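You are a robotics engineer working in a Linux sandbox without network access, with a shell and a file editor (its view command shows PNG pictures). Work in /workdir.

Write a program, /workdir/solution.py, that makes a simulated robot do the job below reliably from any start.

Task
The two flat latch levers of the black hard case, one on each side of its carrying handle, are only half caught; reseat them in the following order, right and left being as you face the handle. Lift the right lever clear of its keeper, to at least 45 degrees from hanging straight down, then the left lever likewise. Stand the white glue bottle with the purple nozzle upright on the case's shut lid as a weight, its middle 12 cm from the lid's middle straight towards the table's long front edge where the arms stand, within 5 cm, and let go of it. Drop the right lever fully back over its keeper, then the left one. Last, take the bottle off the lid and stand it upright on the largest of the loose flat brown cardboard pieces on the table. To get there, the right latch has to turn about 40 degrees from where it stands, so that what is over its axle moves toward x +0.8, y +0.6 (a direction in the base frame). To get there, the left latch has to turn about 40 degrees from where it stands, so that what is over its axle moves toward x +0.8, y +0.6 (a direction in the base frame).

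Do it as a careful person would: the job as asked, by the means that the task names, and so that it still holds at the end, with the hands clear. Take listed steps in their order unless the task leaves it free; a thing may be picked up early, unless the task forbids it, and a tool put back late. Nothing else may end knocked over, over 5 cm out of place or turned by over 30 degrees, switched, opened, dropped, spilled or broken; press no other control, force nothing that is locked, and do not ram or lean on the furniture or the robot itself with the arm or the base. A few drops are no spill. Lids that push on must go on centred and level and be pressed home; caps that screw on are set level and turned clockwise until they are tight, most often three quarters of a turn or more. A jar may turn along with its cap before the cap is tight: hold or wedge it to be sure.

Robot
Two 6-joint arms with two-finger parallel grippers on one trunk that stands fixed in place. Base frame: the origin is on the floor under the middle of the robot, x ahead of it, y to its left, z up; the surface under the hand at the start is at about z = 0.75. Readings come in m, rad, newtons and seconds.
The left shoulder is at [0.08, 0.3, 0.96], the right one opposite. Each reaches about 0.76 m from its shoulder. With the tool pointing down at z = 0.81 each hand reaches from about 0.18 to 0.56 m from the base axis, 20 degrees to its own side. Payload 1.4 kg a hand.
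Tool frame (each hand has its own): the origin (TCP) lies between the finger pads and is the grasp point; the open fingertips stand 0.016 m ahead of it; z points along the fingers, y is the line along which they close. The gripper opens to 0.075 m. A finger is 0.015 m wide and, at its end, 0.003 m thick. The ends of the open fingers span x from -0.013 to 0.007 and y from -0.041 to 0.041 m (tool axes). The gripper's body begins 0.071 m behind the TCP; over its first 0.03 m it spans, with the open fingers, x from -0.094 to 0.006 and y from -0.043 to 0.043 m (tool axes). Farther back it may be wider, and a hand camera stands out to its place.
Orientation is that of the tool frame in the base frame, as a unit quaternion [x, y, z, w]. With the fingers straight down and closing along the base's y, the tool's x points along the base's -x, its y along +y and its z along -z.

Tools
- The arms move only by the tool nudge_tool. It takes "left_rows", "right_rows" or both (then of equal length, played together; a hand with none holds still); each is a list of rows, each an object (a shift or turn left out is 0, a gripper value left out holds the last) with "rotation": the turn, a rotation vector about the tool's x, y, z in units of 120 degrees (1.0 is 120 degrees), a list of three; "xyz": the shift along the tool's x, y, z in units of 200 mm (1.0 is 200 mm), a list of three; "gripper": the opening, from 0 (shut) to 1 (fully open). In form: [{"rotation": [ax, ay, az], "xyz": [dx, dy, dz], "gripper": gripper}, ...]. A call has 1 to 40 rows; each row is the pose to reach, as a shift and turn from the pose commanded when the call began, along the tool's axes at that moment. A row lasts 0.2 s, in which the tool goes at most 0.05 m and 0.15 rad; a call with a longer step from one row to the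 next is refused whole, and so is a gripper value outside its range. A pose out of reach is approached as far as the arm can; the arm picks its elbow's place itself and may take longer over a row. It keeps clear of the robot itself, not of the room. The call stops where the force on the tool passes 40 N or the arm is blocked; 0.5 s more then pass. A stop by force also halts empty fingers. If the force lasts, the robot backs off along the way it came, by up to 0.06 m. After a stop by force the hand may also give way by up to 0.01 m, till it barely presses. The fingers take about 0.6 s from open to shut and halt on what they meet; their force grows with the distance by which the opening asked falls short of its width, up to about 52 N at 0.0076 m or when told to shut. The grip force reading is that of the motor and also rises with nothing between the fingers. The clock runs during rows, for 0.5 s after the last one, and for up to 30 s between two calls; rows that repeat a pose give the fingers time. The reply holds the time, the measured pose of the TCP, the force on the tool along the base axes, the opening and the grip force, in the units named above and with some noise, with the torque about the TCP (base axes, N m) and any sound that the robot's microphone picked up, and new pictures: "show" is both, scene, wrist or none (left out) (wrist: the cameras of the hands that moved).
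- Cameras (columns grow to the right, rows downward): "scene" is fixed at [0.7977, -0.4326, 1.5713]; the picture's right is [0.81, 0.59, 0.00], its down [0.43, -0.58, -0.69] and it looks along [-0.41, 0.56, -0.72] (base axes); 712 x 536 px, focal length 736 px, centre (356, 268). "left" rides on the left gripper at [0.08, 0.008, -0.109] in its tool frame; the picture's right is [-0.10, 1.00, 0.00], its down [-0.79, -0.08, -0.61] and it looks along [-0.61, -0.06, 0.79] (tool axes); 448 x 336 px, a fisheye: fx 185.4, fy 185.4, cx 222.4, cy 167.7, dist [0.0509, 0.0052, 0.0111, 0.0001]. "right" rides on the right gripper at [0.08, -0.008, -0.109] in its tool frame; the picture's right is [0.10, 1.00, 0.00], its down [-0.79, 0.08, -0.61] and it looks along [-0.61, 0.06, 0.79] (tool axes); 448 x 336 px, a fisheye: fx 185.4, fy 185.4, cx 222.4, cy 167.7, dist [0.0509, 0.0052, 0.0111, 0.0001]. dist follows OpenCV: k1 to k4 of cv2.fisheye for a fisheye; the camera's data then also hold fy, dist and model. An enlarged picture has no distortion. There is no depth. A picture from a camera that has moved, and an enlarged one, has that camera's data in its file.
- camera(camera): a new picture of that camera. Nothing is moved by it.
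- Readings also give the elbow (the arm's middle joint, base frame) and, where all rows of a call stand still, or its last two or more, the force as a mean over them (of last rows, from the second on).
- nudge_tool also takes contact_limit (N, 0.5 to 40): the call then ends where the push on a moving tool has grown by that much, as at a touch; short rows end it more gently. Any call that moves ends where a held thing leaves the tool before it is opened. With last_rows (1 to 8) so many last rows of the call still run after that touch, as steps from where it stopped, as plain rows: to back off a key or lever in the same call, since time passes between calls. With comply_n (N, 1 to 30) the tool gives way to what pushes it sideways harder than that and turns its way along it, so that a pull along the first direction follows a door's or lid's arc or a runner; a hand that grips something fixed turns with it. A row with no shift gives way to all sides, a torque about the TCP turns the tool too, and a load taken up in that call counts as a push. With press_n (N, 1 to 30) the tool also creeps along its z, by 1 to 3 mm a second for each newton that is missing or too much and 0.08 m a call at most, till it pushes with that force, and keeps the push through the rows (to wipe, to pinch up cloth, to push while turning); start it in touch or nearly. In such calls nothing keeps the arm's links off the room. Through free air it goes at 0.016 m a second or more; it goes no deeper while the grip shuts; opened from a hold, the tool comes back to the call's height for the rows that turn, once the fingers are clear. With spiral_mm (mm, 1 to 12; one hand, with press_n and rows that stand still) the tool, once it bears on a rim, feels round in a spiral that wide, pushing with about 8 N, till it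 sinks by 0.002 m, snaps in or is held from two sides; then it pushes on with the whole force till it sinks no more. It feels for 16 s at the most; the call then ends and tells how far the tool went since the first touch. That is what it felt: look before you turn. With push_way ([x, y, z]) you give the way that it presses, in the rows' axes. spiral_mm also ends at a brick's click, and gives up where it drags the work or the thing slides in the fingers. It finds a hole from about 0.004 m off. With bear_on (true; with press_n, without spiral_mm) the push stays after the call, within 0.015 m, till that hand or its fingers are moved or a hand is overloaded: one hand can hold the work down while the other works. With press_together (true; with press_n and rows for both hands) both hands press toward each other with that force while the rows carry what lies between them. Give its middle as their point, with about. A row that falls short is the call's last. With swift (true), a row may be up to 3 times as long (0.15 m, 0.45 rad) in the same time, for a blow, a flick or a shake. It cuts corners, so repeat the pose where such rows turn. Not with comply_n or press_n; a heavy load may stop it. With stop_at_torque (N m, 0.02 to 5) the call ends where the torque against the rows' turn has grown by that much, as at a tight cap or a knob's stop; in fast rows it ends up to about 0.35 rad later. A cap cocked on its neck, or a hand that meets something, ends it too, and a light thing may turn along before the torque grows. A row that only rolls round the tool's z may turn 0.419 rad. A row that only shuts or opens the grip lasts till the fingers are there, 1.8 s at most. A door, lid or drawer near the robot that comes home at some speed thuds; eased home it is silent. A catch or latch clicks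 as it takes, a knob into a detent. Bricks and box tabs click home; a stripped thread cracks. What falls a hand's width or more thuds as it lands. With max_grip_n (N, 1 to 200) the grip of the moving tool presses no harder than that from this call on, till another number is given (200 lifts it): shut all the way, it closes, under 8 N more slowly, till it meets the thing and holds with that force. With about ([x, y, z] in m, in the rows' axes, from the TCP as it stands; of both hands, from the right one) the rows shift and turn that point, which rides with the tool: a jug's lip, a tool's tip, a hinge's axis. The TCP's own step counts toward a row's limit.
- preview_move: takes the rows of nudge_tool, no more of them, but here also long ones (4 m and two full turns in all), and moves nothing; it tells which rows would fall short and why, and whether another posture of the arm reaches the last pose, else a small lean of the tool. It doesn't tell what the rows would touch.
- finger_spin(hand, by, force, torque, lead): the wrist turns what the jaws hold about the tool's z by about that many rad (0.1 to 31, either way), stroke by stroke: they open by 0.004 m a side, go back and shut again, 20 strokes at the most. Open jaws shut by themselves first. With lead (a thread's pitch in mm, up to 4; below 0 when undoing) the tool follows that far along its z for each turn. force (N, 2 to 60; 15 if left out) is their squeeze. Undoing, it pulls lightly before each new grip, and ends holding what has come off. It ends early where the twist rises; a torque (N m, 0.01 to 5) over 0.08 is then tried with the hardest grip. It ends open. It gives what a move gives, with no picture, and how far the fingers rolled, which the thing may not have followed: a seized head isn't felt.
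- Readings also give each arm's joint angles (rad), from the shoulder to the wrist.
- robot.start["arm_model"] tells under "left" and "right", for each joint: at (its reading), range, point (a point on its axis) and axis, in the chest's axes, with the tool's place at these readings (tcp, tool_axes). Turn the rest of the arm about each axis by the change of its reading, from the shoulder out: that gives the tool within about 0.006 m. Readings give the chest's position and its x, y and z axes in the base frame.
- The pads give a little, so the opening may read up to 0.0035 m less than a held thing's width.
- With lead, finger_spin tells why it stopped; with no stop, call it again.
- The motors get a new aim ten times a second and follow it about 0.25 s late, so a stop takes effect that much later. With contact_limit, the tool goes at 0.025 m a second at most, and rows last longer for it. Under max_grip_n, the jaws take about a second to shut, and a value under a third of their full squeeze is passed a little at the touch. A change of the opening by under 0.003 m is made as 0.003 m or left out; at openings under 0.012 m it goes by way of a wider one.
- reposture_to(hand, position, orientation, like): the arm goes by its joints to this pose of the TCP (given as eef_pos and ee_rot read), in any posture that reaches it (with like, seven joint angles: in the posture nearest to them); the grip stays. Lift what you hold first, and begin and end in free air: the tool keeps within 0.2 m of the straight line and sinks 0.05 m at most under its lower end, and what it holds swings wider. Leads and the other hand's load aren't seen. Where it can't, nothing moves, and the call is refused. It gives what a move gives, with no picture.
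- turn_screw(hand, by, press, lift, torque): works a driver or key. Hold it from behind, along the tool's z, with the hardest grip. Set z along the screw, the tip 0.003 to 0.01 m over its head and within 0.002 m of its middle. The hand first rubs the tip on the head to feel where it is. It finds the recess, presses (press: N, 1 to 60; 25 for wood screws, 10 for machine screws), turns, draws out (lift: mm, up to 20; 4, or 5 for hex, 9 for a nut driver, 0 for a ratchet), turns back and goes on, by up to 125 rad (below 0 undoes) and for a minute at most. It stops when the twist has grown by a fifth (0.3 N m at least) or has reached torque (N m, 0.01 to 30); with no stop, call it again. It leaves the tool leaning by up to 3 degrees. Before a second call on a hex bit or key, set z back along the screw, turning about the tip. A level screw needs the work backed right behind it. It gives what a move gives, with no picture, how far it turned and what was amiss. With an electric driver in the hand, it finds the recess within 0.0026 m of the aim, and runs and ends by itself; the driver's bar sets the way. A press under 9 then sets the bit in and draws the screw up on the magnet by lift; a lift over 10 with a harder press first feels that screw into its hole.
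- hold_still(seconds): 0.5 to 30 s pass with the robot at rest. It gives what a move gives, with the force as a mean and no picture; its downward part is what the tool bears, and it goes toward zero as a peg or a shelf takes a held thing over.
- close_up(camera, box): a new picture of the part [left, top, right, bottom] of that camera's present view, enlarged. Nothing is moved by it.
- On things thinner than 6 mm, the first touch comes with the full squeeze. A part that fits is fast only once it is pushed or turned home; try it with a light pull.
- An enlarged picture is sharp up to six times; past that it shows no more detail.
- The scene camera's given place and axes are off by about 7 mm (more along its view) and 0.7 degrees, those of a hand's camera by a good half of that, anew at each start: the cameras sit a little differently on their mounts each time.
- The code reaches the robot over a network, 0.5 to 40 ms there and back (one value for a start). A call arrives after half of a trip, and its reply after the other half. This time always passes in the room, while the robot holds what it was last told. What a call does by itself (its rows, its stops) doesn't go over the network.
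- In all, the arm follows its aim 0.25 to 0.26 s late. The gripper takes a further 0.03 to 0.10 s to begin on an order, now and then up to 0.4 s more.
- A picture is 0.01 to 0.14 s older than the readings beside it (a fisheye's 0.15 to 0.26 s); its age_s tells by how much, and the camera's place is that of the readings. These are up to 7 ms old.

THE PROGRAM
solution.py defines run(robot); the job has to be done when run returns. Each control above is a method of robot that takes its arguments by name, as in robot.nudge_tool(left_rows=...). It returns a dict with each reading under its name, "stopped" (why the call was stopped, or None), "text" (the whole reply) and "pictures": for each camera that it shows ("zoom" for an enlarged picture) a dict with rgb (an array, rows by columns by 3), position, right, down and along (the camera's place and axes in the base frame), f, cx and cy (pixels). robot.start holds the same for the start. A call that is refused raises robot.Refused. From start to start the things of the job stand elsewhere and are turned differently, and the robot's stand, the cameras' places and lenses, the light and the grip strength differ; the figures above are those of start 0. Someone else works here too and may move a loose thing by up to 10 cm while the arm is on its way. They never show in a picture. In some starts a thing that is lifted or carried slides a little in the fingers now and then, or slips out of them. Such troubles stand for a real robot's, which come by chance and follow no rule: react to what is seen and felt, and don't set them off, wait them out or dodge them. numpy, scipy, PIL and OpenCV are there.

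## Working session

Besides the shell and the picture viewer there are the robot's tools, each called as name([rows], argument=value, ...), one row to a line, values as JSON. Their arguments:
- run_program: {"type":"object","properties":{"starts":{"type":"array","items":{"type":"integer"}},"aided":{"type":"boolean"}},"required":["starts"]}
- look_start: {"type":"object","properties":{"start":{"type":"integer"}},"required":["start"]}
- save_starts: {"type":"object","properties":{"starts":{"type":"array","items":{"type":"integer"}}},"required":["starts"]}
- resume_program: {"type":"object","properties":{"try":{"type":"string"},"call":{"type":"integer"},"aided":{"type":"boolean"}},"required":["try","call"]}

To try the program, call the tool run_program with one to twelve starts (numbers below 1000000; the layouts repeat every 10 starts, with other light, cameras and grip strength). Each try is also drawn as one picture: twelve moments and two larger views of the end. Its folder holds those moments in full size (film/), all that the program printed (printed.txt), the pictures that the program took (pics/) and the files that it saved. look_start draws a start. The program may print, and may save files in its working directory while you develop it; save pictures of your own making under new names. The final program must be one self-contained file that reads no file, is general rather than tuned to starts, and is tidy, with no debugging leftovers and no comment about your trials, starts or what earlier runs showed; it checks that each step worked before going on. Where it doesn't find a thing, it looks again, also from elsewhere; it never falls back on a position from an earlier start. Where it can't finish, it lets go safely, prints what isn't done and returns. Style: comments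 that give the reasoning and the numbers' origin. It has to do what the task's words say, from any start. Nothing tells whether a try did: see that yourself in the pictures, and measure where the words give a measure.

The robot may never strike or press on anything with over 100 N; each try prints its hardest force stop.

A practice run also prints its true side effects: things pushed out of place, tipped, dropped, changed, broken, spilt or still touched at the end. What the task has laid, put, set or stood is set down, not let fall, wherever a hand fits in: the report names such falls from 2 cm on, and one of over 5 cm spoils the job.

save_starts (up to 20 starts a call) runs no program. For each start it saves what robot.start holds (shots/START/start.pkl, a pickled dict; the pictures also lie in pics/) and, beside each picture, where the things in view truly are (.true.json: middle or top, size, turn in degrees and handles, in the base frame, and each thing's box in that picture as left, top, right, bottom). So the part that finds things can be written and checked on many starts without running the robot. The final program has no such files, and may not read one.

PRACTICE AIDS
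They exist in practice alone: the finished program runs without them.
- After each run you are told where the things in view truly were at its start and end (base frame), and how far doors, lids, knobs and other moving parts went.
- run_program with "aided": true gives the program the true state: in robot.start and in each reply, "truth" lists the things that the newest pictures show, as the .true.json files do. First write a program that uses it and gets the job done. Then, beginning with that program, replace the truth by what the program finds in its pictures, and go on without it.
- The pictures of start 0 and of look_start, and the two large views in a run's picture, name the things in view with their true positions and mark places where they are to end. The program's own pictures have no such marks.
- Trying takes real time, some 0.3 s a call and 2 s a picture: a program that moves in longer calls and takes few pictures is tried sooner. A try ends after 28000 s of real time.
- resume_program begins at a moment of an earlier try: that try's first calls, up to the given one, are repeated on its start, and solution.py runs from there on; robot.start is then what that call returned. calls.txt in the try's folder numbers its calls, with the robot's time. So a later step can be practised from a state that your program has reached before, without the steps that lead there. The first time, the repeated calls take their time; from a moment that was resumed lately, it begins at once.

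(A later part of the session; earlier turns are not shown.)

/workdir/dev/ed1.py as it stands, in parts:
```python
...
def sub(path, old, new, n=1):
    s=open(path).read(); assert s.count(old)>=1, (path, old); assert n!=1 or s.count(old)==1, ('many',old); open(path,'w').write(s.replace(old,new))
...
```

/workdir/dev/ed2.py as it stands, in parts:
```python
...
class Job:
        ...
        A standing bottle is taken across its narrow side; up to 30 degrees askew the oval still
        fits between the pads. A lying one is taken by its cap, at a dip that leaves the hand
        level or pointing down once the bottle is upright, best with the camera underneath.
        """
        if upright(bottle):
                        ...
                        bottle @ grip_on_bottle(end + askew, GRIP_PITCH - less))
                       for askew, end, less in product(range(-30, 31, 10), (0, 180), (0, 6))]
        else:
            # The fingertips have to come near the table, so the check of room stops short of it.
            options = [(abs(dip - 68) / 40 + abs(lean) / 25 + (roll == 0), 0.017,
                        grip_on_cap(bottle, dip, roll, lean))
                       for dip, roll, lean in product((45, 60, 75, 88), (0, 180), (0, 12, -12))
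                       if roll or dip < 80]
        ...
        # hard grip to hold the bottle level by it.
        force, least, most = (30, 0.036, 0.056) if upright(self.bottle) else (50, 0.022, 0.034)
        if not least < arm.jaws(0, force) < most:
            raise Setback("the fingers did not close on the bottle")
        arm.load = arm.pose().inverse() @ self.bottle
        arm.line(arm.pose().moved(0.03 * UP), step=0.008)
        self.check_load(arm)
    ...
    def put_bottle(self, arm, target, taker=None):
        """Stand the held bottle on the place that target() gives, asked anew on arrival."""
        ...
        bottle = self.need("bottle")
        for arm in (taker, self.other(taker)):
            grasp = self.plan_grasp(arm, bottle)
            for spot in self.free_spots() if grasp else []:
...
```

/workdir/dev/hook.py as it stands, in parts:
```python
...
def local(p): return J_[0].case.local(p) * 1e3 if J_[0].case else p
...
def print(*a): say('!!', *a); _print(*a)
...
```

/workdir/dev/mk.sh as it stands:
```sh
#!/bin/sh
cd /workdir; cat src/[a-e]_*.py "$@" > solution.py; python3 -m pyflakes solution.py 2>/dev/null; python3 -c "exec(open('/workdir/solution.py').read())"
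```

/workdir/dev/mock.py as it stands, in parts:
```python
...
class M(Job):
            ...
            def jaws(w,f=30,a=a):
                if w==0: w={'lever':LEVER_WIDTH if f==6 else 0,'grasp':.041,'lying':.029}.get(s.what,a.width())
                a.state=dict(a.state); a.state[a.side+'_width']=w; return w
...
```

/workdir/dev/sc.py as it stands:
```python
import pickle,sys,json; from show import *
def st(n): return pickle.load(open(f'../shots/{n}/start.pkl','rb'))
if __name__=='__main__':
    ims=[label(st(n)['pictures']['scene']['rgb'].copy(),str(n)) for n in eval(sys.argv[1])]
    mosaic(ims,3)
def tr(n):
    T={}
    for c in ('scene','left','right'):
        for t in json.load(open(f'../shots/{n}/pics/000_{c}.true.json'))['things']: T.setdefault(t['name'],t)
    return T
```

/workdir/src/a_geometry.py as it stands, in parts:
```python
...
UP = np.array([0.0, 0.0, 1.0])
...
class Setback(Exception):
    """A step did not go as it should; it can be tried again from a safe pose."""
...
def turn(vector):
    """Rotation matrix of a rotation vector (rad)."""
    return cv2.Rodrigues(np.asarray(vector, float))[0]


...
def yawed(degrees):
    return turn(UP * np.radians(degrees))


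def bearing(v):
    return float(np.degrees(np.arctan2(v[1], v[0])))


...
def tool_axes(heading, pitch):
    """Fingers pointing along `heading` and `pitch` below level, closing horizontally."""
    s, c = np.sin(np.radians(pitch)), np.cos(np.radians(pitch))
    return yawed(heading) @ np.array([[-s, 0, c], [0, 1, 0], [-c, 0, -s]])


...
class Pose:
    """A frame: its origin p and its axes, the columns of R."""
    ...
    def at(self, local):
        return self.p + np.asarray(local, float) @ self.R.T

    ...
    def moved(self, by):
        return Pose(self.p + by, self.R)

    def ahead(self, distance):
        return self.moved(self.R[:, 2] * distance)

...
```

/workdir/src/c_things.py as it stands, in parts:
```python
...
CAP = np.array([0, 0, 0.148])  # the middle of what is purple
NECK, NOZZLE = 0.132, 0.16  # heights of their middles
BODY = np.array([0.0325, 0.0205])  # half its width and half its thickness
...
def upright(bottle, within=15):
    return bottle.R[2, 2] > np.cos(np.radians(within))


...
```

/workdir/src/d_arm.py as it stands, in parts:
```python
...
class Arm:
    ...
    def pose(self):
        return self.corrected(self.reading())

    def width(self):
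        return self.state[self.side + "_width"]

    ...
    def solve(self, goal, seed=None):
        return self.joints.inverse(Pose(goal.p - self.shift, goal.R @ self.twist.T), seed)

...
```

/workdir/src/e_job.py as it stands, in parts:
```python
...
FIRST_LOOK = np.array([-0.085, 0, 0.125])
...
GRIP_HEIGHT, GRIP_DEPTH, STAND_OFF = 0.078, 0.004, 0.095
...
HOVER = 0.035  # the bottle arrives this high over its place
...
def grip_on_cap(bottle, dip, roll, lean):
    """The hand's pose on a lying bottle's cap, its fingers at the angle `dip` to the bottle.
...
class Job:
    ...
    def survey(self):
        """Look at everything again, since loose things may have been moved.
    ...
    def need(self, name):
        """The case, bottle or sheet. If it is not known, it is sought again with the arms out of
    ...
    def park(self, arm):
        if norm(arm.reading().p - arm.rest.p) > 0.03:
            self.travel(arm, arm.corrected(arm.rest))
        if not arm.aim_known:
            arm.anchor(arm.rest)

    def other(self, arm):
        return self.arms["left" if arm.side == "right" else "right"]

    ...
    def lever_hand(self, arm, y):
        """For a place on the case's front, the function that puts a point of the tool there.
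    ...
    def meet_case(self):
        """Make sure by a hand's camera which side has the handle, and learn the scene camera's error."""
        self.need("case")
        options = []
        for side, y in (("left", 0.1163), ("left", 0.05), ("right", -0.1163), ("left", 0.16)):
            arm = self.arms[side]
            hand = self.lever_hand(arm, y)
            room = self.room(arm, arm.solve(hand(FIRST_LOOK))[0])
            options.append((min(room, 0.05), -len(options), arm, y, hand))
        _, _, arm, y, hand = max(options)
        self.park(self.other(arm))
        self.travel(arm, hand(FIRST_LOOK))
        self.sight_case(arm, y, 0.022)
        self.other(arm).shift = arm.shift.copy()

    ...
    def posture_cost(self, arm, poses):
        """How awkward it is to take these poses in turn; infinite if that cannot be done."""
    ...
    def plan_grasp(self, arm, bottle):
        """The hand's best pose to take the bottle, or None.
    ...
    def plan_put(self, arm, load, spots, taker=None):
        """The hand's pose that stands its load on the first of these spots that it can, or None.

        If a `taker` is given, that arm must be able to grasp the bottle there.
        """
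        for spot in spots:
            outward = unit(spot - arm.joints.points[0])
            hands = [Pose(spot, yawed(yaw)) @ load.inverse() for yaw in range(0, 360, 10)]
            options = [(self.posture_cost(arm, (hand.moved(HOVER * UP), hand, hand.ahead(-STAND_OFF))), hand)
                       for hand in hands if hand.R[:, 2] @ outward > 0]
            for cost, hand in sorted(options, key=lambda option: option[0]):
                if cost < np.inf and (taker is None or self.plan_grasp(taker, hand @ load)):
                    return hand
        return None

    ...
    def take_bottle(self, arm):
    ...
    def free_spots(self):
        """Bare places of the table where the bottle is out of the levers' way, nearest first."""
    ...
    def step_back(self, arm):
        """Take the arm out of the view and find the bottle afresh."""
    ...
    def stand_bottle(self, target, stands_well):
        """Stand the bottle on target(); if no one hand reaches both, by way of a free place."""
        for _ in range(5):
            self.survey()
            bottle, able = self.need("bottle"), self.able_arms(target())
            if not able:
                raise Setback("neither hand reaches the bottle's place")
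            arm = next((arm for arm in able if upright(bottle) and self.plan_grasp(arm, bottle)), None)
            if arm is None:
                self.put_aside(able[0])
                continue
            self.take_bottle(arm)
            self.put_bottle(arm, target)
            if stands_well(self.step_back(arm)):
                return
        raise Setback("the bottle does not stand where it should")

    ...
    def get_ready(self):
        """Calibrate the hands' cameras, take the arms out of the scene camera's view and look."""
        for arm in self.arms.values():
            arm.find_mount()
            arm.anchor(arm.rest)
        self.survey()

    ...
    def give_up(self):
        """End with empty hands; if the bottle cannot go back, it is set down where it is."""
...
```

```bash
cd /workdir; cat src/c_things.py; cat dev/t41.py; cat dev/mock.py; cat dev/drop.py
```

```text
# ---------------------------------------------------------------- the case
# Its frame has the origin on the table midway under the levers' axles, x into the case, y to the
# left as one faces the handle and z up. All of its sizes were measured in calibrated pictures.

AXLE_HEIGHT = 0.130
LEVER_Y = {"right": -0.1163, "left": 0.1163}
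LEVER_WIDTH = 0.0274
HALF_CAUGHT = 20  # angle at which a lever rests on its keeper
LID_MIDDLE = np.array([0.1716, 0, 0])
LID_TOP = TABLE + 0.163


def rounded_slab(z, front, back, half_width, radius):
    t = np.radians([0, 30, 60, 90])
    dx, dy = radius * (1 - np.cos(t)), radius * (1 - np.sin(t))
    return np.vstack([np.c_[x, side * (half_width - dy), np.full(4, z)]
                      for x in (front + dx, back - dx) for side in (1, -1)])


# The case's hull in millimetres: foot, rim, the lid's shoulder and its top.
CASE_HULL = MM * np.vstack([
    rounded_slab(0, 6, 337, 167, 22), rounded_slab(108, -5, 346, 182, 30),
    rounded_slab(150, 7, 336, 177, 22), rounded_slab(164, 15, 328, 169, 18)])
# Boxes to keep clear of, as lowest and highest corner: the case and the room that each lever sweeps.
CASE_BOXES = [((-0.012, -0.184, 0), (0.346, 0.184, 0.164))] + [
    ((-0.05, y - 0.014, 0.08), (0, y + 0.014, 0.14)) for y in LEVER_Y.values()]


def level_line(x, z, y0, y1):
    return (x, y0, z), (x, y1, z)


def upright_line(x, y, z0, z1):
    return (x, y, z0), (x, y, z1)


def mirrored(lines):
    return lines + [tuple((x, -y, z) for x, y, z in line) for line in lines]


# Edges of the left half of the case's front, in millimetres.
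FRONT_OUTLINE = [level_line(12, 0, 0, 150), level_line(12, 158, 0, 150)]
FRONT_DETAIL = [
    # the lid's rim
    level_line(4, 117, 0, 98), level_line(4, 108, 0, 98),
    level_line(4, 117, 135, 155), level_line(4, 108, 135, 155),
    # the flanges under it
    level_line(-10, 96.5, 42, 90), level_line(-10, 104, 42, 90),
    level_line(-7, 97, 142, 158), level_line(-7, 104, 142, 158),
    level_line(4, 97, 0, 28), level_line(4, 104, 0, 28),
    # the ribs on both sides of the lever
    upright_line(-7.3, 92, 62, 102), upright_line(-7.3, 95.3, 62, 102),
    upright_line(-7.3, 137.7, 62, 102), upright_line(-7.3, 141, 62, 96),
    upright_line(7.5, 91.5, 4, 42), upright_line(7.5, 97, 4, 42),
    upright_line(7.5, 136.5, 4, 42), upright_line(7.5, 142, 4, 42),
    # the hanging handle
    upright_line(-11, 70, 51, 80), upright_line(-11, 36, 46, 80),
    ((-11, 70, 49), (-12, 51, 16)), ((-12, 36, 43), (-12, 31, 33)), ((-12, 51, 16), (-12, 31, 15)),
    level_line(-5, 33, 0, 28), level_line(-5, 14, 0, 28), level_line(-11, 62, 46, 60),
    upright_line(-11, 45, 63, 78), upright_line(-11, 61, 63, 78), upright_line(-12, 30, 16, 32)]


def on_lever(angle, along, out):
    """A point of a lever at y = 0, `along` it from the axle and `out` toward its outer face."""
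    s, c = np.sin(np.radians(angle)), np.cos(np.radians(angle))
    return np.array([-along * s - out * c, 0, AXLE_HEIGHT - along * c + out * s])


def find_case(view, handle_side):
    """The case as the hull that covers most black and least else, or None.

    Its outline is nearly square, so it tells the heading only up to quarter turns; the one
    nearest to the heading `handle_side` is taken.
    """
    rgb = view.colours()
    warm, bright = warmth(rgb), rgb.max(2)
    if not (warm > 0.5).any():
        return None
    # Shadows on the table are dark too, but they stay orange.
    black = np.minimum(np.clip((0.42 - warm) / 0.12, -1, 1),
                       np.clip((0.6 - bright / np.median(bright[warm > 0.5])) / 0.12, -1, 1))
    # What seems nearer than 0.3 m at the lid's height is the robot's own dark stand.
    grid = np.dstack(np.meshgrid(np.arange(view.w), np.arange(view.h)))
    black[view.on_level(grid, LID_TOP)[..., 0] < 0.3] = -0.5
    black[view.hidden] = 0
    shrinks = (8, 2)
    maps = [cv2.resize(black, (view.w // k, view.h // k), interpolation=cv2.INTER_AREA)
            for k in shrinks]

    def pose(x):
        return Pose(np.r_[x[:2], TABLE] - yawed(x[2]) @ LID_MIDDLE, yawed(x[2]))

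    def fit(start, spread, rounds, first):
        def score(X, level):
            covers = (view.cover(pose(x).at(CASE_HULL), shrinks[level]) for x in start + X)
            return np.array([cv2.mean(maps[level], c)[0] * cv2.countNonZero(c) for c in covers])
        return start + evolve(score, spread, rounds, 40, first)[0]

    x = fit(np.array([0.75, 0, handle_side]), (0.15, 0.25, 35), (30,), 1000)
    x[2] = handle_side + (x[2] - handle_side + 45) % 90 - 45
    case = pose(fit(x, (0.015, 0.015, 2.5), (5, 20), 100))
    inside = view.cover(case.at(CASE_HULL)) > 0
    border = grown(inside, 12) & ~inside & ~view.hidden
    seen = inside & ~view.hidden
    if seen.sum() < 0.6 * inside.sum() or not seen.any() or not border.any():
        return None
    return case if (black[seen] > 0).mean() > 0.9 and (black[border] < 0).mean() > 0.6 else None


class CaseFront:
    """A hand camera's picture of the case's front."""

    def __init__(self, view):
        self.view = view
        grey = np.log(view.rgb.astype(np.float32).mean(2) + 10)
        self.edges = Edges(grey, view.hidden, 0.012)
        self.shade = np.where(view.hidden, np.float32("nan"), blur(grey, 2))

    def fit(self, guess, y, reach, twist, seed=0):
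        """The case's pose, sought within about `reach` and `twist` (rad) of the guess.

        Also gives the mean strength of the front's edges there: about 0.7 when the fit is
        right, under 0.45 when it is wrong.
        """
        view = self.view
        # The round corners (radius 20 mm) show an outline that depends on the camera's place.
        eye = guess.local(view.pose.p)[:2] / MM
        corners = []
        for side in (1, -1):
            dx, dy = unit(np.array([32, side * 158]) - eye)
            x, across = 32 - 20 * side * dy, side * 158 + 20 * side * dx
            corners += [upright_line(x, across, 12, 90), upright_line(x, across, 122, 148)]
        points, ways, _ = dotted(mirrored(FRONT_OUTLINE + FRONT_DETAIL) + corners, 0.007)
        tangents = view.project(guess.at(points + ways * MM)) - view.project(guess.at(points))
        rim, _, line = dotted(mirrored(FRONT_OUTLINE) + corners, 0.014)
        outward = np.array([-UP, UP] * 2 + [[0, 1, 0]] * 2 + [[0, -1, 0]] * 2)[line]
        about = np.array([0, y, 0.09])
        spread = np.repeat([reach, twist], 3)

        def score(X, level):
            def pixels(p):
                return view.project(guess.at(displaced(X, p, about)))
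            # Darker inside the outline than outside: this draws the coarse search to the case.
            gap = outward * (0.007, 0.004, 0.003)[level]
            step = (sample(self.shade, pixels(rim + gap), np.nan)
                    - sample(self.shade, pixels(rim - gap), np.nan))
            darker = np.nan_to_num(np.clip(step, -0.3, 0.6), nan=0.3).mean(1)
            return (self.edges.along(pixels(points), tangents, level).mean(1)
                    + (0.4, 0.25, 0.1)[level] * darker - 0.0015 * ((X / spread) ** 2).sum(1))

        best, _ = evolve(score, spread, (20, 25, 35), 120, 4000, seed)
        case = guess @ displacement(best, about)
        px = view.project(case.at(points))
        seen = sample((~view.hidden).astype(np.float32), px) > 0.5
        return case, self.edges.along(px, tangents, 2)[seen].mean() if seen.mean() > 0.3 else 0

    def lever_angle(self, case, y):
        """The angle at which the outline of the lever's outer face fits best."""
        def rating(angle, middle):
            # The face is 7.4 mm out from the axle and reaches from -3.3 to 46.9 mm along.
            (a, b), (c, d) = [[(on_lever(angle, along, 0.0074) + [0, middle + half, 0]) / MM
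                               for along in (-0.0033, 0.0469)]
                              for half in (LEVER_WIDTH / 2, -LEVER_WIDTH / 2)]
            points, ways, line = dotted([(a, b), (c, d), (b, d)], 0.002)
            px = self.view.project(case.at(points))
            tangents = self.view.project(case.at(points + ways * 0.002)) - px
            # Summed by length in the picture, so that a part of the outline doesn't pass for all.
            gain = (self.edges.along(px, tangents, 2) - 0.35) * np.linalg.norm(tangents, axis=1)
            return gain @ np.where(line == 2, 1.5, 1)

        return max(range(0, 71, 2),
                   key=lambda angle: max(rating(angle, y + dy * MM) for dy in (-1, 0, 1)))


# ---------------------------------------------------------------- the bottle
# Its frame has the origin in the middle of its foot, x along its wide side and z up the nozzle.

def oval(z, a, b, squareness=2.0):
    t = np.arange(24) * np.pi / 12
    x, y = (np.sign(c) * np.abs(c) ** (2 / squareness) for c in (np.cos(t), np.sin(t)))
    return np.c_[a * x, b * y, np.full(24, z)] * MM


# Body, cap and nozzle as convex parts, in millimetres, fitted to its outline in close-ups.
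BOTTLE_PARTS = [
    np.vstack([oval(0, 28, 16, 2.6), oval(2, 31, 19, 2.6), oval(6, 32.5, 20.5, 2.6),
               oval(99, 32.5, 20.5, 2.6), oval(107, 29, 17.5, 2.4), oval(128, 14, 14)]),
    np.vstack([oval(135, 14.3, 14.3), oval(149, 14.3, 14.3)]),
    np.vstack([oval(149, 7.3, 7.3), oval(175, 3.6, 3.6)])]
CAP = np.array([0, 0, 0.148])  # the middle of what is purple
NECK, NOZZLE = 0.132, 0.16  # heights of their middles
BODY = np.array([0.0325, 0.0205])  # half its width and half its thickness
BOTTLE_WEIGHT = 2.8  # N, from the force that the hand bears with it
# Balls (x, y, z, radius) that fill the bottle, for keeping clear.
BOTTLE_BALLS = np.array([(x, 0, z, 0.022) for x in (-0.012, 0.012) for z in (0.02, 0.045, 0.07, 0.095)]
                        + [(0, 0, 0.12, 0.02), (0, 0, 0.142, 0.016), (0, 0, 0.168, 0.008)])


def upright(bottle, within=15):
    return bottle.R[2, 2] > np.cos(np.radians(within))


def purple_spots(view):
    """Pixels of the purple patches whose size suits the cap (about 7 cm2), likeliest first."""
    mask = (purpleness(view.colours()) > 0.04).astype(np.uint8)
    _, _, stats, middles = cv2.connectedComponentsWithStats(mask)
    spots = []
    for count, px in zip(stats[1:, cv2.CC_STAT_AREA], middles[1:]):
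        area = count / view.pixels_per_metre(view.on_level(px, TABLE + CAP[2])) ** 2
        if 1.2e-4 < area < 3e-3:
            spots.append((abs(np.log(area / 7e-4)), px))
    return [px for _, px in sorted(spots, key=lambda spot: spot[0])[:4]]


class BottleView:
    """A picture in which the bottle's outline is sought.

    A smaller bottle fits the labels' edges just as well, but its white does not end at the sole.
    With `ranging`, where the size has to tell the distance, that counts against a fit.
    """

    def __init__(self, view, ranging=False):
        self.view, self.ranging = view, ranging
        log = np.log(view.rgb.astype(np.float32) + 12)
        # In shade the white body is as bright as the table, and only its hue differs.
        channels = np.dstack([log.mean(2), 0.7 * (log[..., 0] - log[..., 2])])
        self.edges = Edges(channels, view.hidden, 0.03)
        purple = np.clip(purpleness(view.colours()) / 0.05, 0, 1)
        self.purple = [blur(purple, sigma) for sigma in Edges.BLURS]
        # Blue against red is some 0.3 higher on the body than on table, sheet, lid or label.
        self.white = [blur(log[..., 2] - log[..., 0] / 2, sigma) / 0.3 for sigma in Edges.BLURS]

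    def outline(self, bottle):
        """Points of the bottle on its outline, their tangents in the picture, and which are purple."""
        shown = [self.view.project(bottle.at(part)).astype(np.float32) for part in BOTTLE_PARTS]
        hulls = [cv2.convexHull(px, returnPoints=False)[:, 0] for px in shown]
        rows = []
        for k, (part, hull) in enumerate(zip(BOTTLE_PARTS, hulls)):
            loop = part[np.r_[hull, hull[0]]]
            run = np.r_[0, np.cumsum(np.linalg.norm(np.diff(loop, axis=0), axis=1))]
            marks = np.arange(0, run[-1], 0.003 if k else 0.006)
            points, further = (np.column_stack([np.interp(marks + ahead, run, c) for c in loop.T])
                               for ahead in (0, 0.001))
            px = self.view.project(bottle.at(points))
            tangents = self.view.project(bottle.at(further)) - px
            tangents /= np.linalg.norm(tangents, axis=1, keepdims=True) + 1e-9
            free = [all(cv2.pointPolygonTest(shown[j][hulls[j]], (float(x), float(y)), False) < 0
                        for j in (1, 2) if j != k) for x, y in px]
            rows.append(np.c_[points, tangents, np.full(len(marks), k)][free])
        rows = np.vstack(rows)
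        return rows[:, :3], rows[:, 3:5], rows[:, 5] > 0

    def fit(self, guess, shift, lean, tip, thorough=True):
        """The score (about 1 when right) and pose of the bottle near a guess.

        It is sought within about `shift`, leaning sideways by about `lean` and toward or away
        from the camera by about `tip` (rad).
        """
        points, tangents, purple = self.outline(guess)
        outward = np.c_[tangents[:, 1], -tangents[:, 0]]
        top, bottom = self.view.project(guess.at([[0, 0, 0.01], [0, 0, 0]]))
        foot = points[:, 2] < 0.007
        sole = foot & (outward @ unit(bottom - top + 1e-9) > 0.8)
        if not (purple.any() and sole.any()):
            return 0, guess
        # The foot's short curve tells the distance, so it weighs three times as much.
        weights = np.where(foot, 3.0, 1.0) * ~purple
        weights = 0.55 * weights / weights.sum() + 0.15 * purple / purple.sum()
        points, about = guess.at(points), guess.at(CAP)
        facing = yawed(bearing(about - self.view.pose.p))
        # Offsets are counted in spreads; these rows turn them into a shift and a rotation vector.
        scale = np.zeros((6, 6))
        scale[:3, :3], scale[3:, 3:] = shift * np.eye(3), (facing * [lean, tip, 0.06]).T

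        def score(X, level):
            # Blur eats about a pixel into the dark cap.
            px = self.view.project(displaced(X @ scale, points, about)) - outward * purple[:, None]

            def contrast(images, part, margin, least):
                gap = outward[part] * (1.2 * Edges.BLURS[level] + margin)
                inside, outside = (sample(images[level], px[:, part] + side * gap, np.nan)
                                   for side in (-1, 1))
                return np.nan_to_num(np.clip(inside - outside, least, 1), nan=0.4).mean(1)

            # The white rim under a label is too narrow to show at the coarse levels.
            rim = contrast(self.white, sole, 2, -1 if self.ranging else 0)
            return (self.edges.along(px, tangents, level) @ weights - 0.002 * (X * X).sum(1)
                    + 0.3 * contrast(self.purple, purple, 1, -1) + (0, 0.1, 0.27)[level] * rim)

        search = ((15, 15, 20), 80, 2000) if thorough else ((4, 4, 6), 20, 60)
        best, quality = evolve(score, np.ones(6), *search)
        return quality, displacement(best @ scale, about) @ guess

    def best_of(self, guesses, lean=0.006):
        """The best fit among guesses that already have the cap in its place in the picture."""
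        return max((self.fit(guess, 0.003, lean, 0, False) for guess in guesses),
                   key=lambda fit: fit[0])

    def near(self, guess, reach):
        """The fit from a hand's camera, which looks at the bottle almost level.

        From there the cap's bearing is found at once, the distance has to be tried step by step,
        and a lean toward the camera does not show.
        """
        _, first = self.fit(guess, reach, 0.05, 0)
        cap = first.at(CAP)
        ray = unit(cap - self.view.pose.p)
        steps = product(np.arange(-8, 9) * 0.005, (0, 0.06, -0.06))
        _, best = self.best_of([displacement(np.r_[further * ray, lean * ray], cap) @ first
                                for further, lean in steps], 0.02)
        return self.fit(best, 0.003, 0.015, 0)


def standing_under(cap):
    return [Pose(cap - CAP, yawed(yaw)) for yaw in range(0, 180, 15)]


def resting_poses(view, pixel, level):
    """The ways in which the bottle may stand, lie flat or lie on edge with its cap at a pixel."""
    poses = standing_under(view.on_level(pixel, level + CAP[2]))
    flat = np.array([[0, 0, 1], [1, 0, 0], [0, 1, 0]], float)
    for lying, height in ((flat, BODY[1]), (flat @ yawed(90), BODY[0])):
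        cap = view.on_level(pixel, level + height)
        turns = [yawed(yaw) @ lying for yaw in range(0, 360, 10)]
        poses += [Pose(cap - R @ CAP, R) for R in turns]
    return poses


# ---------------------------------------------------------------- the cardboard

# Half the sides of the largest piece. The other loose pieces are under half as long, so they
# cannot fill this outline.
SHEET = np.array([0.153, 0.111]) / 2
SHEET_TOP = TABLE + 0.003


def find_sheet(view, known=None):
    """The sheet as a rectangle of pale brown with the table's deeper orange all round, or None."""
    rgb = view.colours()
    warm, red = warmth(rgb), rgb[..., 0]
    if not (warm > 0.5).any():
        return None
    # Glare on the table is as pale as cardboard, but overexposed.
    lit = (red > 0.35 * np.median(red[warm > 0.5])) & (red < 250)
    brown = np.minimum(np.clip((warm - 0.12) / 0.06, 0, 1), np.clip((0.52 - warm) / 0.08, 0, 1))
    brown = np.where(view.hidden, np.nan, brown * lit).astype(np.float32)
    warm = np.where(view.hidden | (warm < 0.12), np.nan, warm).astype(np.float32)
    t = np.linspace(-0.85, 0.85, 7)
    inner = np.array([(x, y) for x in t for y in t[::2]]) * SHEET
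    rim = np.array([(x, s) for s in (-1, 1) for x in t] + [(s, y) for s in (-1, 1) for y in t]) * SHEET
    outward = np.repeat([(0, -1), (0, 1), (-1, 0), (1, 0)], len(t), 0)
    middle = np.array([0.42, 0, SHEET_TOP])  # of the part of the table that the arms reach

    def values(image, X, points):
        c, s = np.cos(X[:, 2:]), np.sin(X[:, 2:])
        x, y = points.T
        places = np.stack([X[:, :1] + c * x - s * y, X[:, 1:2] + s * x + c * y, 0 * c * x], -1)
        return sample(image, view.project(middle + places), np.nan)

    def score(X, level):
        gap = outward * (0.016, 0.005)[level]
        step = np.clip((values(warm, X, rim + gap) - values(warm, X, rim - gap)) / 0.15, -1, 1)
        return (0.6 * np.nan_to_num(step, nan=0.2).mean(1)
                + 0.4 * np.nan_to_num(values(brown, X, inner), nan=0.4).mean(1))

    x, quality = evolve(score, (0.14, 0.28, 1.5), (25, 25), 120, 12000)
    sheet = Pose(middle + [x[0], x[1], 0], turn(UP * x[2]))
    # A sheet in full view scores 0.8 to 1 and one that is half hidden 0.65, as other brown things
    # may; such a score counts only as near to the known place as somebody may move the sheet.
    least = 0.6 if known and norm(sheet.p - known.p) < 0.13 else 0.76
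    return sheet if quality > least else None


from lg import *
from sc import st,tr
from multiprocessing import Pool
class Rb: pass
rb=Rb(); rb.start=st(2); J=Job(rb); J.case=Pose([.6285,.0435,.75],yawed(35))
def f(a):
    x,y,yaw=a; b=Pose(np.array([x,y,.75]),yawed(yaw))
    if J.room_to_case(b.at(BOTTLE_BALLS[:,:3]),BOTTLE_BALLS[:,3])<-.003: return ' '
    if J.plan_grasp(J.arms['left'],b): return 'L'
    if J.plan_grasp(J.arms['right'],b): return 'r'
    return '.'
xs=np.arange(.28,.62,.04); ys=np.arange(.2,-.29,-.08); yaws=range(0,180,15)
with Pool(2) as p: r=np.array(p.map(f,list(product(xs,ys,yaws)))).reshape(len(xs),len(ys),-1)
print('     ',*['y=%5.2f      '%y for y in ys])
for x,row in zip(xs[::-1],r[::-1]): print('%.2f '%x,*['|'+''.join(c) for c in row])
"""Kinematic stand-in: perfect sight, no physics. Finds planning dead ends and near collisions."""
from lg import *
from sc import st,tr
from multiprocessing import Pool
import collections,lg
S0=st(2)
flat=np.array([[0,0,1],[1,0,0],[0,1,0]],float)
class Rb:
    Refused=KeyError
    def __init__(s): s.start=S0
def setq(a,q):
    T=a.joints.forward(q)[0]; a.state=dict(a.state); a.q=q
    a.state.update({a.side+'_eef_pos':T.p,a.side+'_ee_rot':Rotation.from_matrix(T.R).as_quat(),a.side+'_joint angles':q,'text':''}); a.aim=T
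class M(Job):
    def __init__(s,case,bottle,sheet,rng,move=0):
        super().__init__(Rb()); s.T=dict(case=case,bottle=bottle,sheet=sheet); s.log=[]; s.ang={'right':20,'left':20}; s.rng=rng; s.move=move; s.worst=(1,'')
        s.scene=View(S0['pictures']['scene']); s.scene.rgb=np.full_like(s.scene.rgb,(200,120,30)); s.what=''
        for a in s.arms.values():
            sh=rng.normal(size=3)*.008; tw=turn(rng.normal(size=3)*.03)
            def follow(path,push=None,trim=0,a=a,**o):
                for q in path:
                    c,r=a.balls(q,a.width()); room=[('table',(c[:,2]-r).min()-TABLE+(.012 if s.what=='lying' else 0))]
                    if s.what!='lever': room.append(('case',s.room_to_case(c,r)))
                    if not a.load and s.what not in('grasp','lying'): room.append(('bottle',s.room_to_bottle(a,q,s.T['bottle'])))
                    if a.load:
                        L=a.corrected(a.joints.forward(q)[0])@a.load; room.append(('load-case',s.room_to_case(L.at(BOTTLE_BALLS[:,:3]),BOTTLE_BALLS[:,3])+.01))
                    room.append(('beam',a.room_to_beam(q)))
                    k,v=min(room,key=lambda x:x[1]); s.worst=min(s.worst,(v,k+' '+s.what+' '+a.side))
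                setq(a,np.array(path[-1]))
                if a.load: s.T['bottle']=a.pose()@a.load
                if 'width' in o: a.state[a.side+'_width']=o['width']
            def jaws(w,f=30,a=a):
                if w==0: w={'lever':LEVER_WIDTH if f==6 else 0,'grasp':.041,'lying':.029}.get(s.what,a.width())
                a.state=dict(a.state); a.state[a.side+'_width']=w; return w
            def line(goal,step=.02,a=a,**o):
                P=a.pose().steps_to(goal,step,.08); p=a.path(P); a.follow(p,**o)
                if norm(a.pose().p-goal.p)>.004: s.log.append('short %s %s %d'%(s.what,a.side,1e3*norm(a.pose().p-goal.p)))
            a.follow=follow; a.jaws=jaws; a.line=line; a.find_mount=lambda:None; a.true=(sh,tw)
            a.anchor=lambda r,a=a:(setq(a,a.joints.inverse(r)[0]),setattr(a,'aim_known',True))
    def survey(s):
        s.case,s.sheet=s.T['case'],s.T['sheet']
        if not any(a.load for a in s.arms.values()): s.bottle=s.T['bottle']
    def fix(s,a): a.shift,a.twist=a.true
    def sight_case(s,a,y,*r):
        s.fix(a)
        if s.what=='lever' and a.width()==OPEN and s.shutting: a.clicked=True; return 5
        return s.ang[a.side]
    shutting=False
    def face_lever(s,a):
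        s.what=''; r=super().face_lever(a); s.what='lever'; return r
    def travel(s,a,g,**k):
        w,s.what=s.what,''
        try: super().travel(a,g,**k)
        finally: s.what=w
    def raise_pinched(s,a,*r): x=super().raise_pinched(a,*r); s.ang[a.side]=x; return x
    def shut_lever(s,side):
        s.shutting=True
        try: super().shut_lever(side)
        finally: s.shutting=False
    def sight_bottle(s,a,b,r): s.fix(a); a.correct=lambda *x:None; return b
    def take_bottle(s,a): s.log.append('take'+a.side[0]); s.what='grasp' if upright(s.T['bottle']) else 'lying'; super().take_bottle(a)
    def sight_load(s,a): return a.pose()@a.load
    def lower(s,a,h): a.line(h); return True
    def let_go(s,a): s.what='grasp'; b=a.pose()@a.load; super().let_go(a); s.T['bottle']=s.bottle or b
def layout(seed,wide=1,lying=False):
    rng=np.random.default_rng(seed)
    while True:
        sh=np.r_[rng.choice([0,.05,-.05] if wide>1 else [0,0,.05]),rng.choice([0,.05,-.05]),0]
        h=35+(wide>1)*rng.uniform(-10,10); case=Pose(np.array([.769,.142,.75])+sh-yawed(h)@LID_MIDDLE,yawed(h))
        def off(r): a=rng.uniform(0,6.3); return np.r_[np.cos(a),np.sin(a),0]*r*np.sqrt(rng.uniform())
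        b=Pose(np.array([.47,-.11,.75])+sh+off(.06)+off(.1)*(wide>0),yawed(rng.uniform(0,180)))
        S=Pose(np.array([.345,.09,.753])+sh+off(.085)+off(.1)*(wide>0),yawed(rng.uniform(0,180)))
        if lying: R=yawed(rng.uniform(0,360))@flat; b=Pose(np.array([.45,0,.771])+sh+off(.17)-R[:,2]*.0875,R)
        corners=S.at([(x*SHEET[0],y*SHEET[1],0) for x in (-1,0,1) for y in (-1,0,1)])
        box=CASE_BOXES[0]
        if room_to_box(case.local(b.at(BOTTLE_BALLS[:,:3])),BOTTLE_BALLS[:,3],box)>(0 if lying else .03) and room_to_box(case.local(corners),0,box)>.01 and S.p[0]>.27 and (lying or norm(S.p-b.p)>.12): return case,b,S,rng
def one(a):
    J=M(*layout(*a)); out=[]; lg.print=lambda *x:J.log.append(' '.join(map(str,x))); b=J.T['bottle']; t=time.time()
    try: J.do()
    except Exception as e:
        import traceback; J.log.append('CRASH '+traceback.format_exc()[-300:])
    del lg.print
    return a,J.log,J.worst,np.round(J.T['case'].p*1e3)[:2],round(bearing(J.T['case'].R[:,0])),np.round(b.at([0,0,.0875])*1e3)[:2],round(bearing(b.R[:,0 if upright(b) else 2])),np.round(J.T['sheet'].p*1e3)[:2],time.time()-t
if __name__=='__main__':
    n,wide,lying=int(sys.argv[1]),int(sys.argv[2]),len(sys.argv)>3
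    with Pool(2) as p: R=p.map(one,[(k,wide,lying) for k in range(n)])
    print('done',sum(r[1][-1]=='The job is done.' for r in R),'of',n,'takes',collections.Counter(sum(l.startswith('take') for l in r[1]) for r in R),'worst time %.0f'%max(r[-1] for r in R))
    k=0
    for r in R:
        L=[l[-75:] for l in r[1] if not l.startswith(('take','The job','Not done'))]
        if (L or r[2][0]<0) and k<22: k+=1; print(r[0][0],'OK ' if r[1][-1]=='The job is done.' else 'BAD',*r[3:8],'room %.0f %s'%(r[2][0]*1e3,r[2][1]),list(dict.fromkeys(L))[:2])
def MAIN(J):
    J.get_ready(); J.meet_case(); arm = J.arms['left']; J.park(arm); J.survey()
    seed = int(abs(J.bottle.p[1]) * 1e4); rng = np.random.default_rng(seed)
    for k in range(4):
        try:
            b = J.need('bottle')
            if not (upright(b) and J.plan_grasp(arm, b)): J.put_aside(arm)
            J.take_bottle(arm)
            hand = None
            while hand is None:
                foot = np.array([rng.uniform(.36, .47), rng.uniform(-.14, .08), TABLE])
                hand = J.plan_put(arm, arm.load, foot)
            J.travel(arm, hand.moved(UP * rng.uniform(.08, .18)))
            arm.line(Pose(arm.pose().p, turn(rng.normal(size=3) * [.15, .15, 0]) @ arm.pose().R))
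            arm.jaws(OPEN); J.robot.hold_still(seconds=1)
            J.withdraw()
            b = J.need('bottle'); T = J.robot.T['glue bottle']
            print('fell to', T['centre'], T['tilt'], 'seen', np.round(b.at([0, 0, .0875]) * 1e3), 'nozzle', round(bearing(b.R[:, 2])), upright(b))
            if not upright(b):
                J.put_aside(arm); T = J.robot.T['glue bottle']; print('  now', T['centre'], T['tilt'])
        except Setback as why:
            print('  setback', why); J.give_up()
            if 'neither hand' in str(why): break
```

```bash
cd /workdir/dev; time python3 t41.py; head -c 700 ed12.py; echo; head -c 900 ed2.py
```

```text
      y= 0.20       y= 0.12       y= 0.04       y=-0.04       y=-0.12       y=-0.20       y=-0.28      
0.60  |             |             |             |LLLL......LL |LLLrrrrrLLLL |rrrrrrrLLLLL |rrrrrrrrrrrr
0.56  |             |             |.LLLLr...... |LLLLrrrLLLLL |LLLLrrLLLLLL |LLrrrLLLLLLL |rrrrrrrrrrrr
0.52  |             |             |LLLLLrrrr... |LLLLLrLLLLLL |LLLLrLLLLLLL |LLrrLLLLLLLL |rrrrrrrrrrrr
0.48  |LLLL...LLLLL |LLLL....LLLL |LLLLLrrrLLLL |LLLLLLLLLLLL |LLLLLLLLLLLL |LLLLLLLLLLLL |LrrrrLLLLLLL
0.44  |LLLLLLLLLLLL |LLLLLLLLLLLL |LLLLLLLLLLLL |LLLLLLLLLLLL |LLLLLLLLLLLL |LLLLLLLLLLLL |LrrrLLLLLLLL
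0.40  |LLLLLLLLLLLL |LLLLLLLLLLLL |LLLLLLLLLLLL |LLrLLLLLLLLL |LrLLLLLLLLLL |LrrLLLLLLLLL |LrrLLLLLLLLL
0.36  |.rrrrLLLLLLL |.rrrLLLLLLL. |.rrLLLLLLLL. |..LLLLLLLLLL |..LLLLLLLLLL |.rLLLLLLLLLL |.rrLLLLLLLLL
0.32  |..rrrrLLLLL. |..rrLLLLLLr. |..rLLLLLLLr. |..LLLLLLLLL. |..LLLLLLLLL. |..LLLLLLLLL. |..LLLLLLLLL.
0.28  |...rrrrrrrr. |...rLLLLLLr. |...LLLLLLLr. |..LLLLLLLL.. |.LLLLLLLLL.. |.LLLLLLLLL.. |..LLLLLLLL..
exec(open('dev/ed2.py').read().split("sub(E,'Pose([x, y, 1.08]")[0])
cut(E,'''    def plan_put(self''','''    def approach_bottle''','''    def plan_put(self, arm, load, spots, taker=None):
        """The hand's pose that stands its load on the first of these spots that it can, or None.

        If a `taker` is given, that arm must be able to grasp the bottle there.
        """
        for spot in spots:
            outward = unit(spot - arm.joints.points[0])
            hands = [Pose(spot, yawed(yaw)) @ load.inverse() for yaw in range(0, 360, 10)]
            options = [(self.posture_cost(arm, (hand.moved(HOVER * UP), hand, hand.ahead(-STAND_OFF))), hand)
                       for hand in 
exec(open('dev/ed1.py').read().split("C='src")[0])
C='src/c_things.py'; E='src/e_job.py'
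def cut(path,a,b,new):
    s=open(path).read(); i=s.index(a); j=s.index(b,i); open(path,'w').write(s[:i]+new+s[j:])
sub(E,'Pose([x, y, 1.08], tool_axes(heading, 80))','Pose([x, y, 1.06], tool_axes(heading, 68))')
sub(E,'PINCH_HEIGHT = 0.14  # a fallen bottle is taken by the middle of its cap\n','')
sub(E,'''class Job:
''','''def grip_on_cap(bottle, dip, roll, lean):
    """The hand's pose on a lying bottle's cap, its fingers at the angle `dip` to the bottle.

    The pads, whose middle is 3 mm off the TCP, sit 2 mm over the cap's middle to miss the
    shoulders, and the fingertips stay 8 mm off the table.
    """
    axis = bottle.R[:, 2]
    R = turn(axis * np.radians(lean)) @ tool_axes(bearing(-axis), dip) @ yawed(roll)
    return Pose(bottle.at([0, 0, 0.144]) - R @ [-0.003, 0, 0.004], R)


class 
real	0m48.097s
user	1m33.932s
sys	0m0.072s
```

```bash
cd /workdir; cp -r src dev/src_bak4; cat > dev/ed13.py <<'EOF'
exec(open('dev/ed2.py').read().split("sub(E,'Pose([x, y, 1.08]")[0])
sub(E,'''            arm = self.arms[side]
            hand = self.lever_hand(arm, y)
            room = self.room(arm, arm.solve(hand(FIRST_LOOK))[0])
            options.append((min(room, 0.05), -len(options), arm, y, hand))
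        _, _, arm, y, hand = max(options)
''','''            arm = self.arms[side]
            with suppress(Setback):
                hand = self.lever_hand(arm, y)
                options.append((self.room(arm, arm.solve(hand(FIRST_LOOK))[0]), arm, y, hand))
        if not options:
            raise Setback("the case is out of reach")
        _, arm, y, hand = max(options, key=lambda option: min(option[0], 0.05))
''')
sub(E,'''def grip_on_cap(bottle, dip, roll, lean):
    """The hand's pose on a lying bottle's cap, its fingers at the angle `dip` to the bottle.

    The pads, whose middle is 3 mm off the TCP, sit 2 mm over the cap's middle to miss the
    shoulders, and the fingertips stay 8 mm off the table.
    """
    axis = bottle.R[:, 2]
    R = turn(axis * np.radians(lean)) @ tool_axes(bearing(-axis), dip) @ yawed(roll)
    return Pose(bottle.at([0, 0, 0.144]) - R @ [-0.003, 0, 0.004], R)
''','''def grip_on_cap(bottle, R):
    """The hand's pose on the bottle's cap, with the tool axes R.

    The pads, whose middle is 3 mm off the TCP, sit 2 mm over the cap's middle to miss the
    shoulders. At a lying bottle the fingertips stay 8 mm off the table.
    """
    return Pose(bottle.at([0, 0, 0.144]) - R @ [-0.003, 0, 0.004], R)


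def by_cap(bottle, hand):
    return bottle.local(hand.p)[2] > NECK
''')
sub(E,'''        fits between the pads. A lying one is taken by its cap, at a dip that leaves the hand
        level or pointing down once the bottle is upright, best with the camera underneath.
''','''        fits between the pads. If there is no room for that, its round cap can be taken from any
        side. A lying one is taken by its cap too, at a dip that leaves the hand level or
        pointing down once the bottle is upright, best with the camera underneath.
''')
sub(E,'''                       for askew, end, less in product(range(-30, 31, 10), (0, 180), (0, 6))]
''','''                       for askew, end, less in product(range(-30, 31, 10), (0, 180), (0, 6))]
            options += [(5 + pitch / 50, 0, grip_on_cap(bottle, tool_axes(heading, pitch)))
                        for heading, pitch in product(range(-90, 91, 15), (30, 45))]
''')
sub(E,'''            options = [(abs(dip - 68) / 40 + abs(lean) / 25 + (roll == 0), 0.017,
                        grip_on_cap(bottle, dip, roll, lean))
''','''            axis = bottle.R[:, 2]
            options = [(abs(dip - 68) / 40 + abs(lean) / 25 + (roll == 0), 0.017,
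                        grip_on_cap(bottle, turn(axis * np.radians(lean))
                                    @ tool_axes(bearing(-axis), dip) @ yawed(roll)))
''')
sub(E,'''            options = [(self.posture_cost(arm, (hand.moved(HOVER * UP), hand, hand.ahead(-STAND_OFF))), hand)
                       for hand in hands if hand.R[:, 2] @ outward > 0]
            for cost, hand in sorted(options, key=lambda option: option[0]):
''','''            hands = [hand for hand in hands if hand.R[:, 2] @ outward > 0]
            costs = [self.posture_cost(arm, (hand.moved(HOVER * UP), hand, hand.ahead(-STAND_OFF)))
                     for hand in hands]
            for cost, hand in sorted(zip(costs, hands), key=lambda option: option[0]):
''')
sub(E,'''                if cost < np.inf and (taker is None or self.plan_grasp(taker, hand @ load)):
''','''                if cost < np.inf and (taker is None or self.takes_body(taker, hand @ load)):
''')
sub(E,'''        If a `taker` is given, that arm must be able to grasp the bottle there.
''','''        If a `taker` is given, that arm must be able to take the bottle's body there.
''')
sub(E,'''    def plan_put(self''','''    def takes_body(self, arm, bottle):
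        """Whether the arm can take the bottle by its body, the surer hold for the way to the lid."""
        grasp = self.plan_grasp(arm, bottle)
        return grasp is not None and not by_cap(bottle, grasp)

    def plan_put(self''')
sub(E,'''        force, least, most = (30, 0.036, 0.056) if upright(self.bottle) else (50, 0.022, 0.034)
        if not least < arm.jaws(0, force) < most:
            raise Setback("the fingers did not close on the bottle")
        if upright(self.bottle) and arm.width() < 2 * BODY[1] + 0.003:  # the pads squared it up
''','''        on_cap = by_cap(self.bottle, arm.pose())
        force, least, most = (50, 0.022, 0.034) if on_cap else (30, 0.036, 0.056)
        if not least < arm.jaws(0, force) < most:
            raise Setback("the fingers did not close on the bottle")
        if not on_cap and arm.width() < 2 * BODY[1] + 0.003:  # the pads squared it up
''')
sub(E,'''    return bottle.local(hand.p)[2] > NECK
''','''    return bottle.local(hand.p)[2] > (GRIP_HEIGHT + CAP[2]) / 2
''')
sub(E,'''            arm = next((arm for arm in able if upright(bottle) and self.plan_grasp(arm, bottle)), None)
''','''            arm = next((arm for arm in able if self.takes_body(arm, bottle)), None)
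''')
EOF
python3 dev/ed13.py; dev/mk.sh; cd dev; sed -i "s/if J.plan_grasp(J.arms\['left'\],b): return 'L'/if J.takes_body(J.arms['left'],b): return 'L'\n    if J.plan_grasp(J.arms['left'],b): return 'c'/" t41.py; head -20 lg.py; time python3 t41.py
```

```text
import sys,pickle,json,time,glob; sys.path.insert(0,'/workdir/dev')
src=''.join(open(f).read() for f in sorted(glob.glob('/workdir/src/[abcde]_*.py'))); exec(src)
from PIL import Image
np.set_printoptions(precision=1,suppress=True,linewidth=200)
def mosaic(ims,cols,name='a'):
    ims=list(ims); h=max(i.shape[0] for i in ims); w=max(i.shape[1] for i in ims)
    ims=[np.pad(i,((0,h-i.shape[0]),(0,w-i.shape[1]),(0,0))) for i in ims]
    while len(ims)%cols: ims.append(ims[0]*0)
    Image.fromarray(np.vstack([np.hstack(ims[i:i+cols]) for i in range(0,len(ims),cols)])).save(f'/workdir/view/{name}.png')
def label(im,t):
    im=np.ascontiguousarray(im); cv2.putText(im,t,(3,14),0,.5,(255,0,0),1); return im
def load(run):
    L=pickle.load(open(f'/workdir/runs/{run}/log.pkl','rb'))
    for r in L:
        v=View.__new__(View); v.rgb=r['rgb']; v.h,v.w=v.rgb.shape[:2]; v.pose=Pose(r['p'],r['R']); v.f=r['f']; v.centre=r['centre']; v.dist=r['dist']
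        v.hidden=np.unpackbits(r['hidden'])[:v.h*v.w].reshape(v.h,v.w)>0; r['v']=v
    return L
def gam(v,g=.7): return np.ascontiguousarray((255*(v.rgb/255.)**g).astype(np.uint8))
def draw_bottle(im,v,P,col):
    for part in BOTTLE_PARTS:
      y= 0.20       y= 0.12       y= 0.04       y=-0.04       y=-0.12       y=-0.20       y=-0.28      
0.60  |             |             |             |LLLLccccccLL |LLLcccccLLLL |rrrrrrrLLLLL |rrrrrrrrrrrr
0.56  |             |             |cLLLLccccccc |LLLLcccLLLLL |LLLLccLLLLLL |LLcccLLLLLLL |rrrrrrrrrrrr
0.52  |             |             |LLLLLccccccc |LLLLLcLLLLLL |LLLLcLLLLLLL |LLccLLLLLLLL |rrrrrrrrrrrr
0.48  |LLLLcccLLLLL |LLLLccccLLLL |LLLLLcccLLLL |LLLLLLLLLLLL |LLLLLLLLLLLL |LLLLLLLLLLLL |LrrrrLLLLLLL
0.44  |LLLLLLLLLLLL |LLLLLLLLLLLL |LLLLLLLLLLLL |LLLLLLLLLLLL |LLLLLLLLLLLL |LLLLLLLLLLLL |LcccLLLLLLLL
0.40  |LLLLLLLLLLLL |LLLLLLLLLLLL |LLLLLLLLLLLL |LLcLLLLLLLLL |LcLLLLLLLLLL |LccLLLLLLLLL |LccLLLLLLLLL
0.36  |cccccLLLLLLL |ccccLLLLLLLc |cccLLLLLLLLc |ccLLLLLLLLLL |ccLLLLLLLLLL |ccLLLLLLLLLL |cccLLLLLLLLL
0.32  |ccccccLLLLLc |ccccLLLLLLcc |cccLLLLLLLcc |ccLLLLLLLLLc |ccLLLLLLLLLc |ccLLLLLLLLLc |ccLLLLLLLLLc
0.28  |cccccccccccc |ccccLLLLLLcc |cccLLLLLLLcc |ccLLLLLLLLcc |cLLLLLLLLLcc |cLLLLLLLLLcc |ccLLLLLLLLcc
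real	1m19.479s
user	2m28.271s
sys	0m0.052s
```

```bash
cd /workdir; cat > dev/ed14.py <<'EOF'
exec(open('dev/ed2.py').read().split("sub(E,'Pose([x, y, 1.08]")[0])
sub(E,'''        for arm in (taker, self.other(taker)):
''','''        arms = (taker, self.other(taker))
        for arm in sorted(arms, key=lambda arm: not self.takes_body(arm, bottle)):
''')
EOF
python3 dev/ed14.py; cat > dev/cap.py <<'EOF'
def MAIN(J):
    J.get_ready(); J.meet_case(); arm = J.arms['left']; J.park(arm); J.survey()
    body = grip_on_bottle; tb = Job.takes_body
    for k, side in enumerate(('left', 'right')):
        try:
            arm = J.arms[side]; b = J.need('bottle')
            globals()['grip_on_bottle'] = lambda h, p: Pose([5, 5, 0], np.eye(3))
            J.take_bottle(arm)
            globals()['grip_on_bottle'] = body
            print('took', side, arm.width(), 'pitch', np.degrees(np.arcsin(-arm.pose().R[2, 2])), 'heading', bearing(arm.pose().R[:, 2]))
            spots = list(J.free_spots())[12:]
            J.put_bottle(arm, lambda: spots, J.arms['left']); J.step_back(arm)
            T = J.robot.T['glue bottle']; print('  now', T['centre'], T['tilt'], 'seen', J.bottle.p * 1e3)
        except Setback as why:
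            print('  setback', why); J.give_up()
EOF
dev/mk.sh dev/hook.py dev/cap.py
```

```text
(no output)
```

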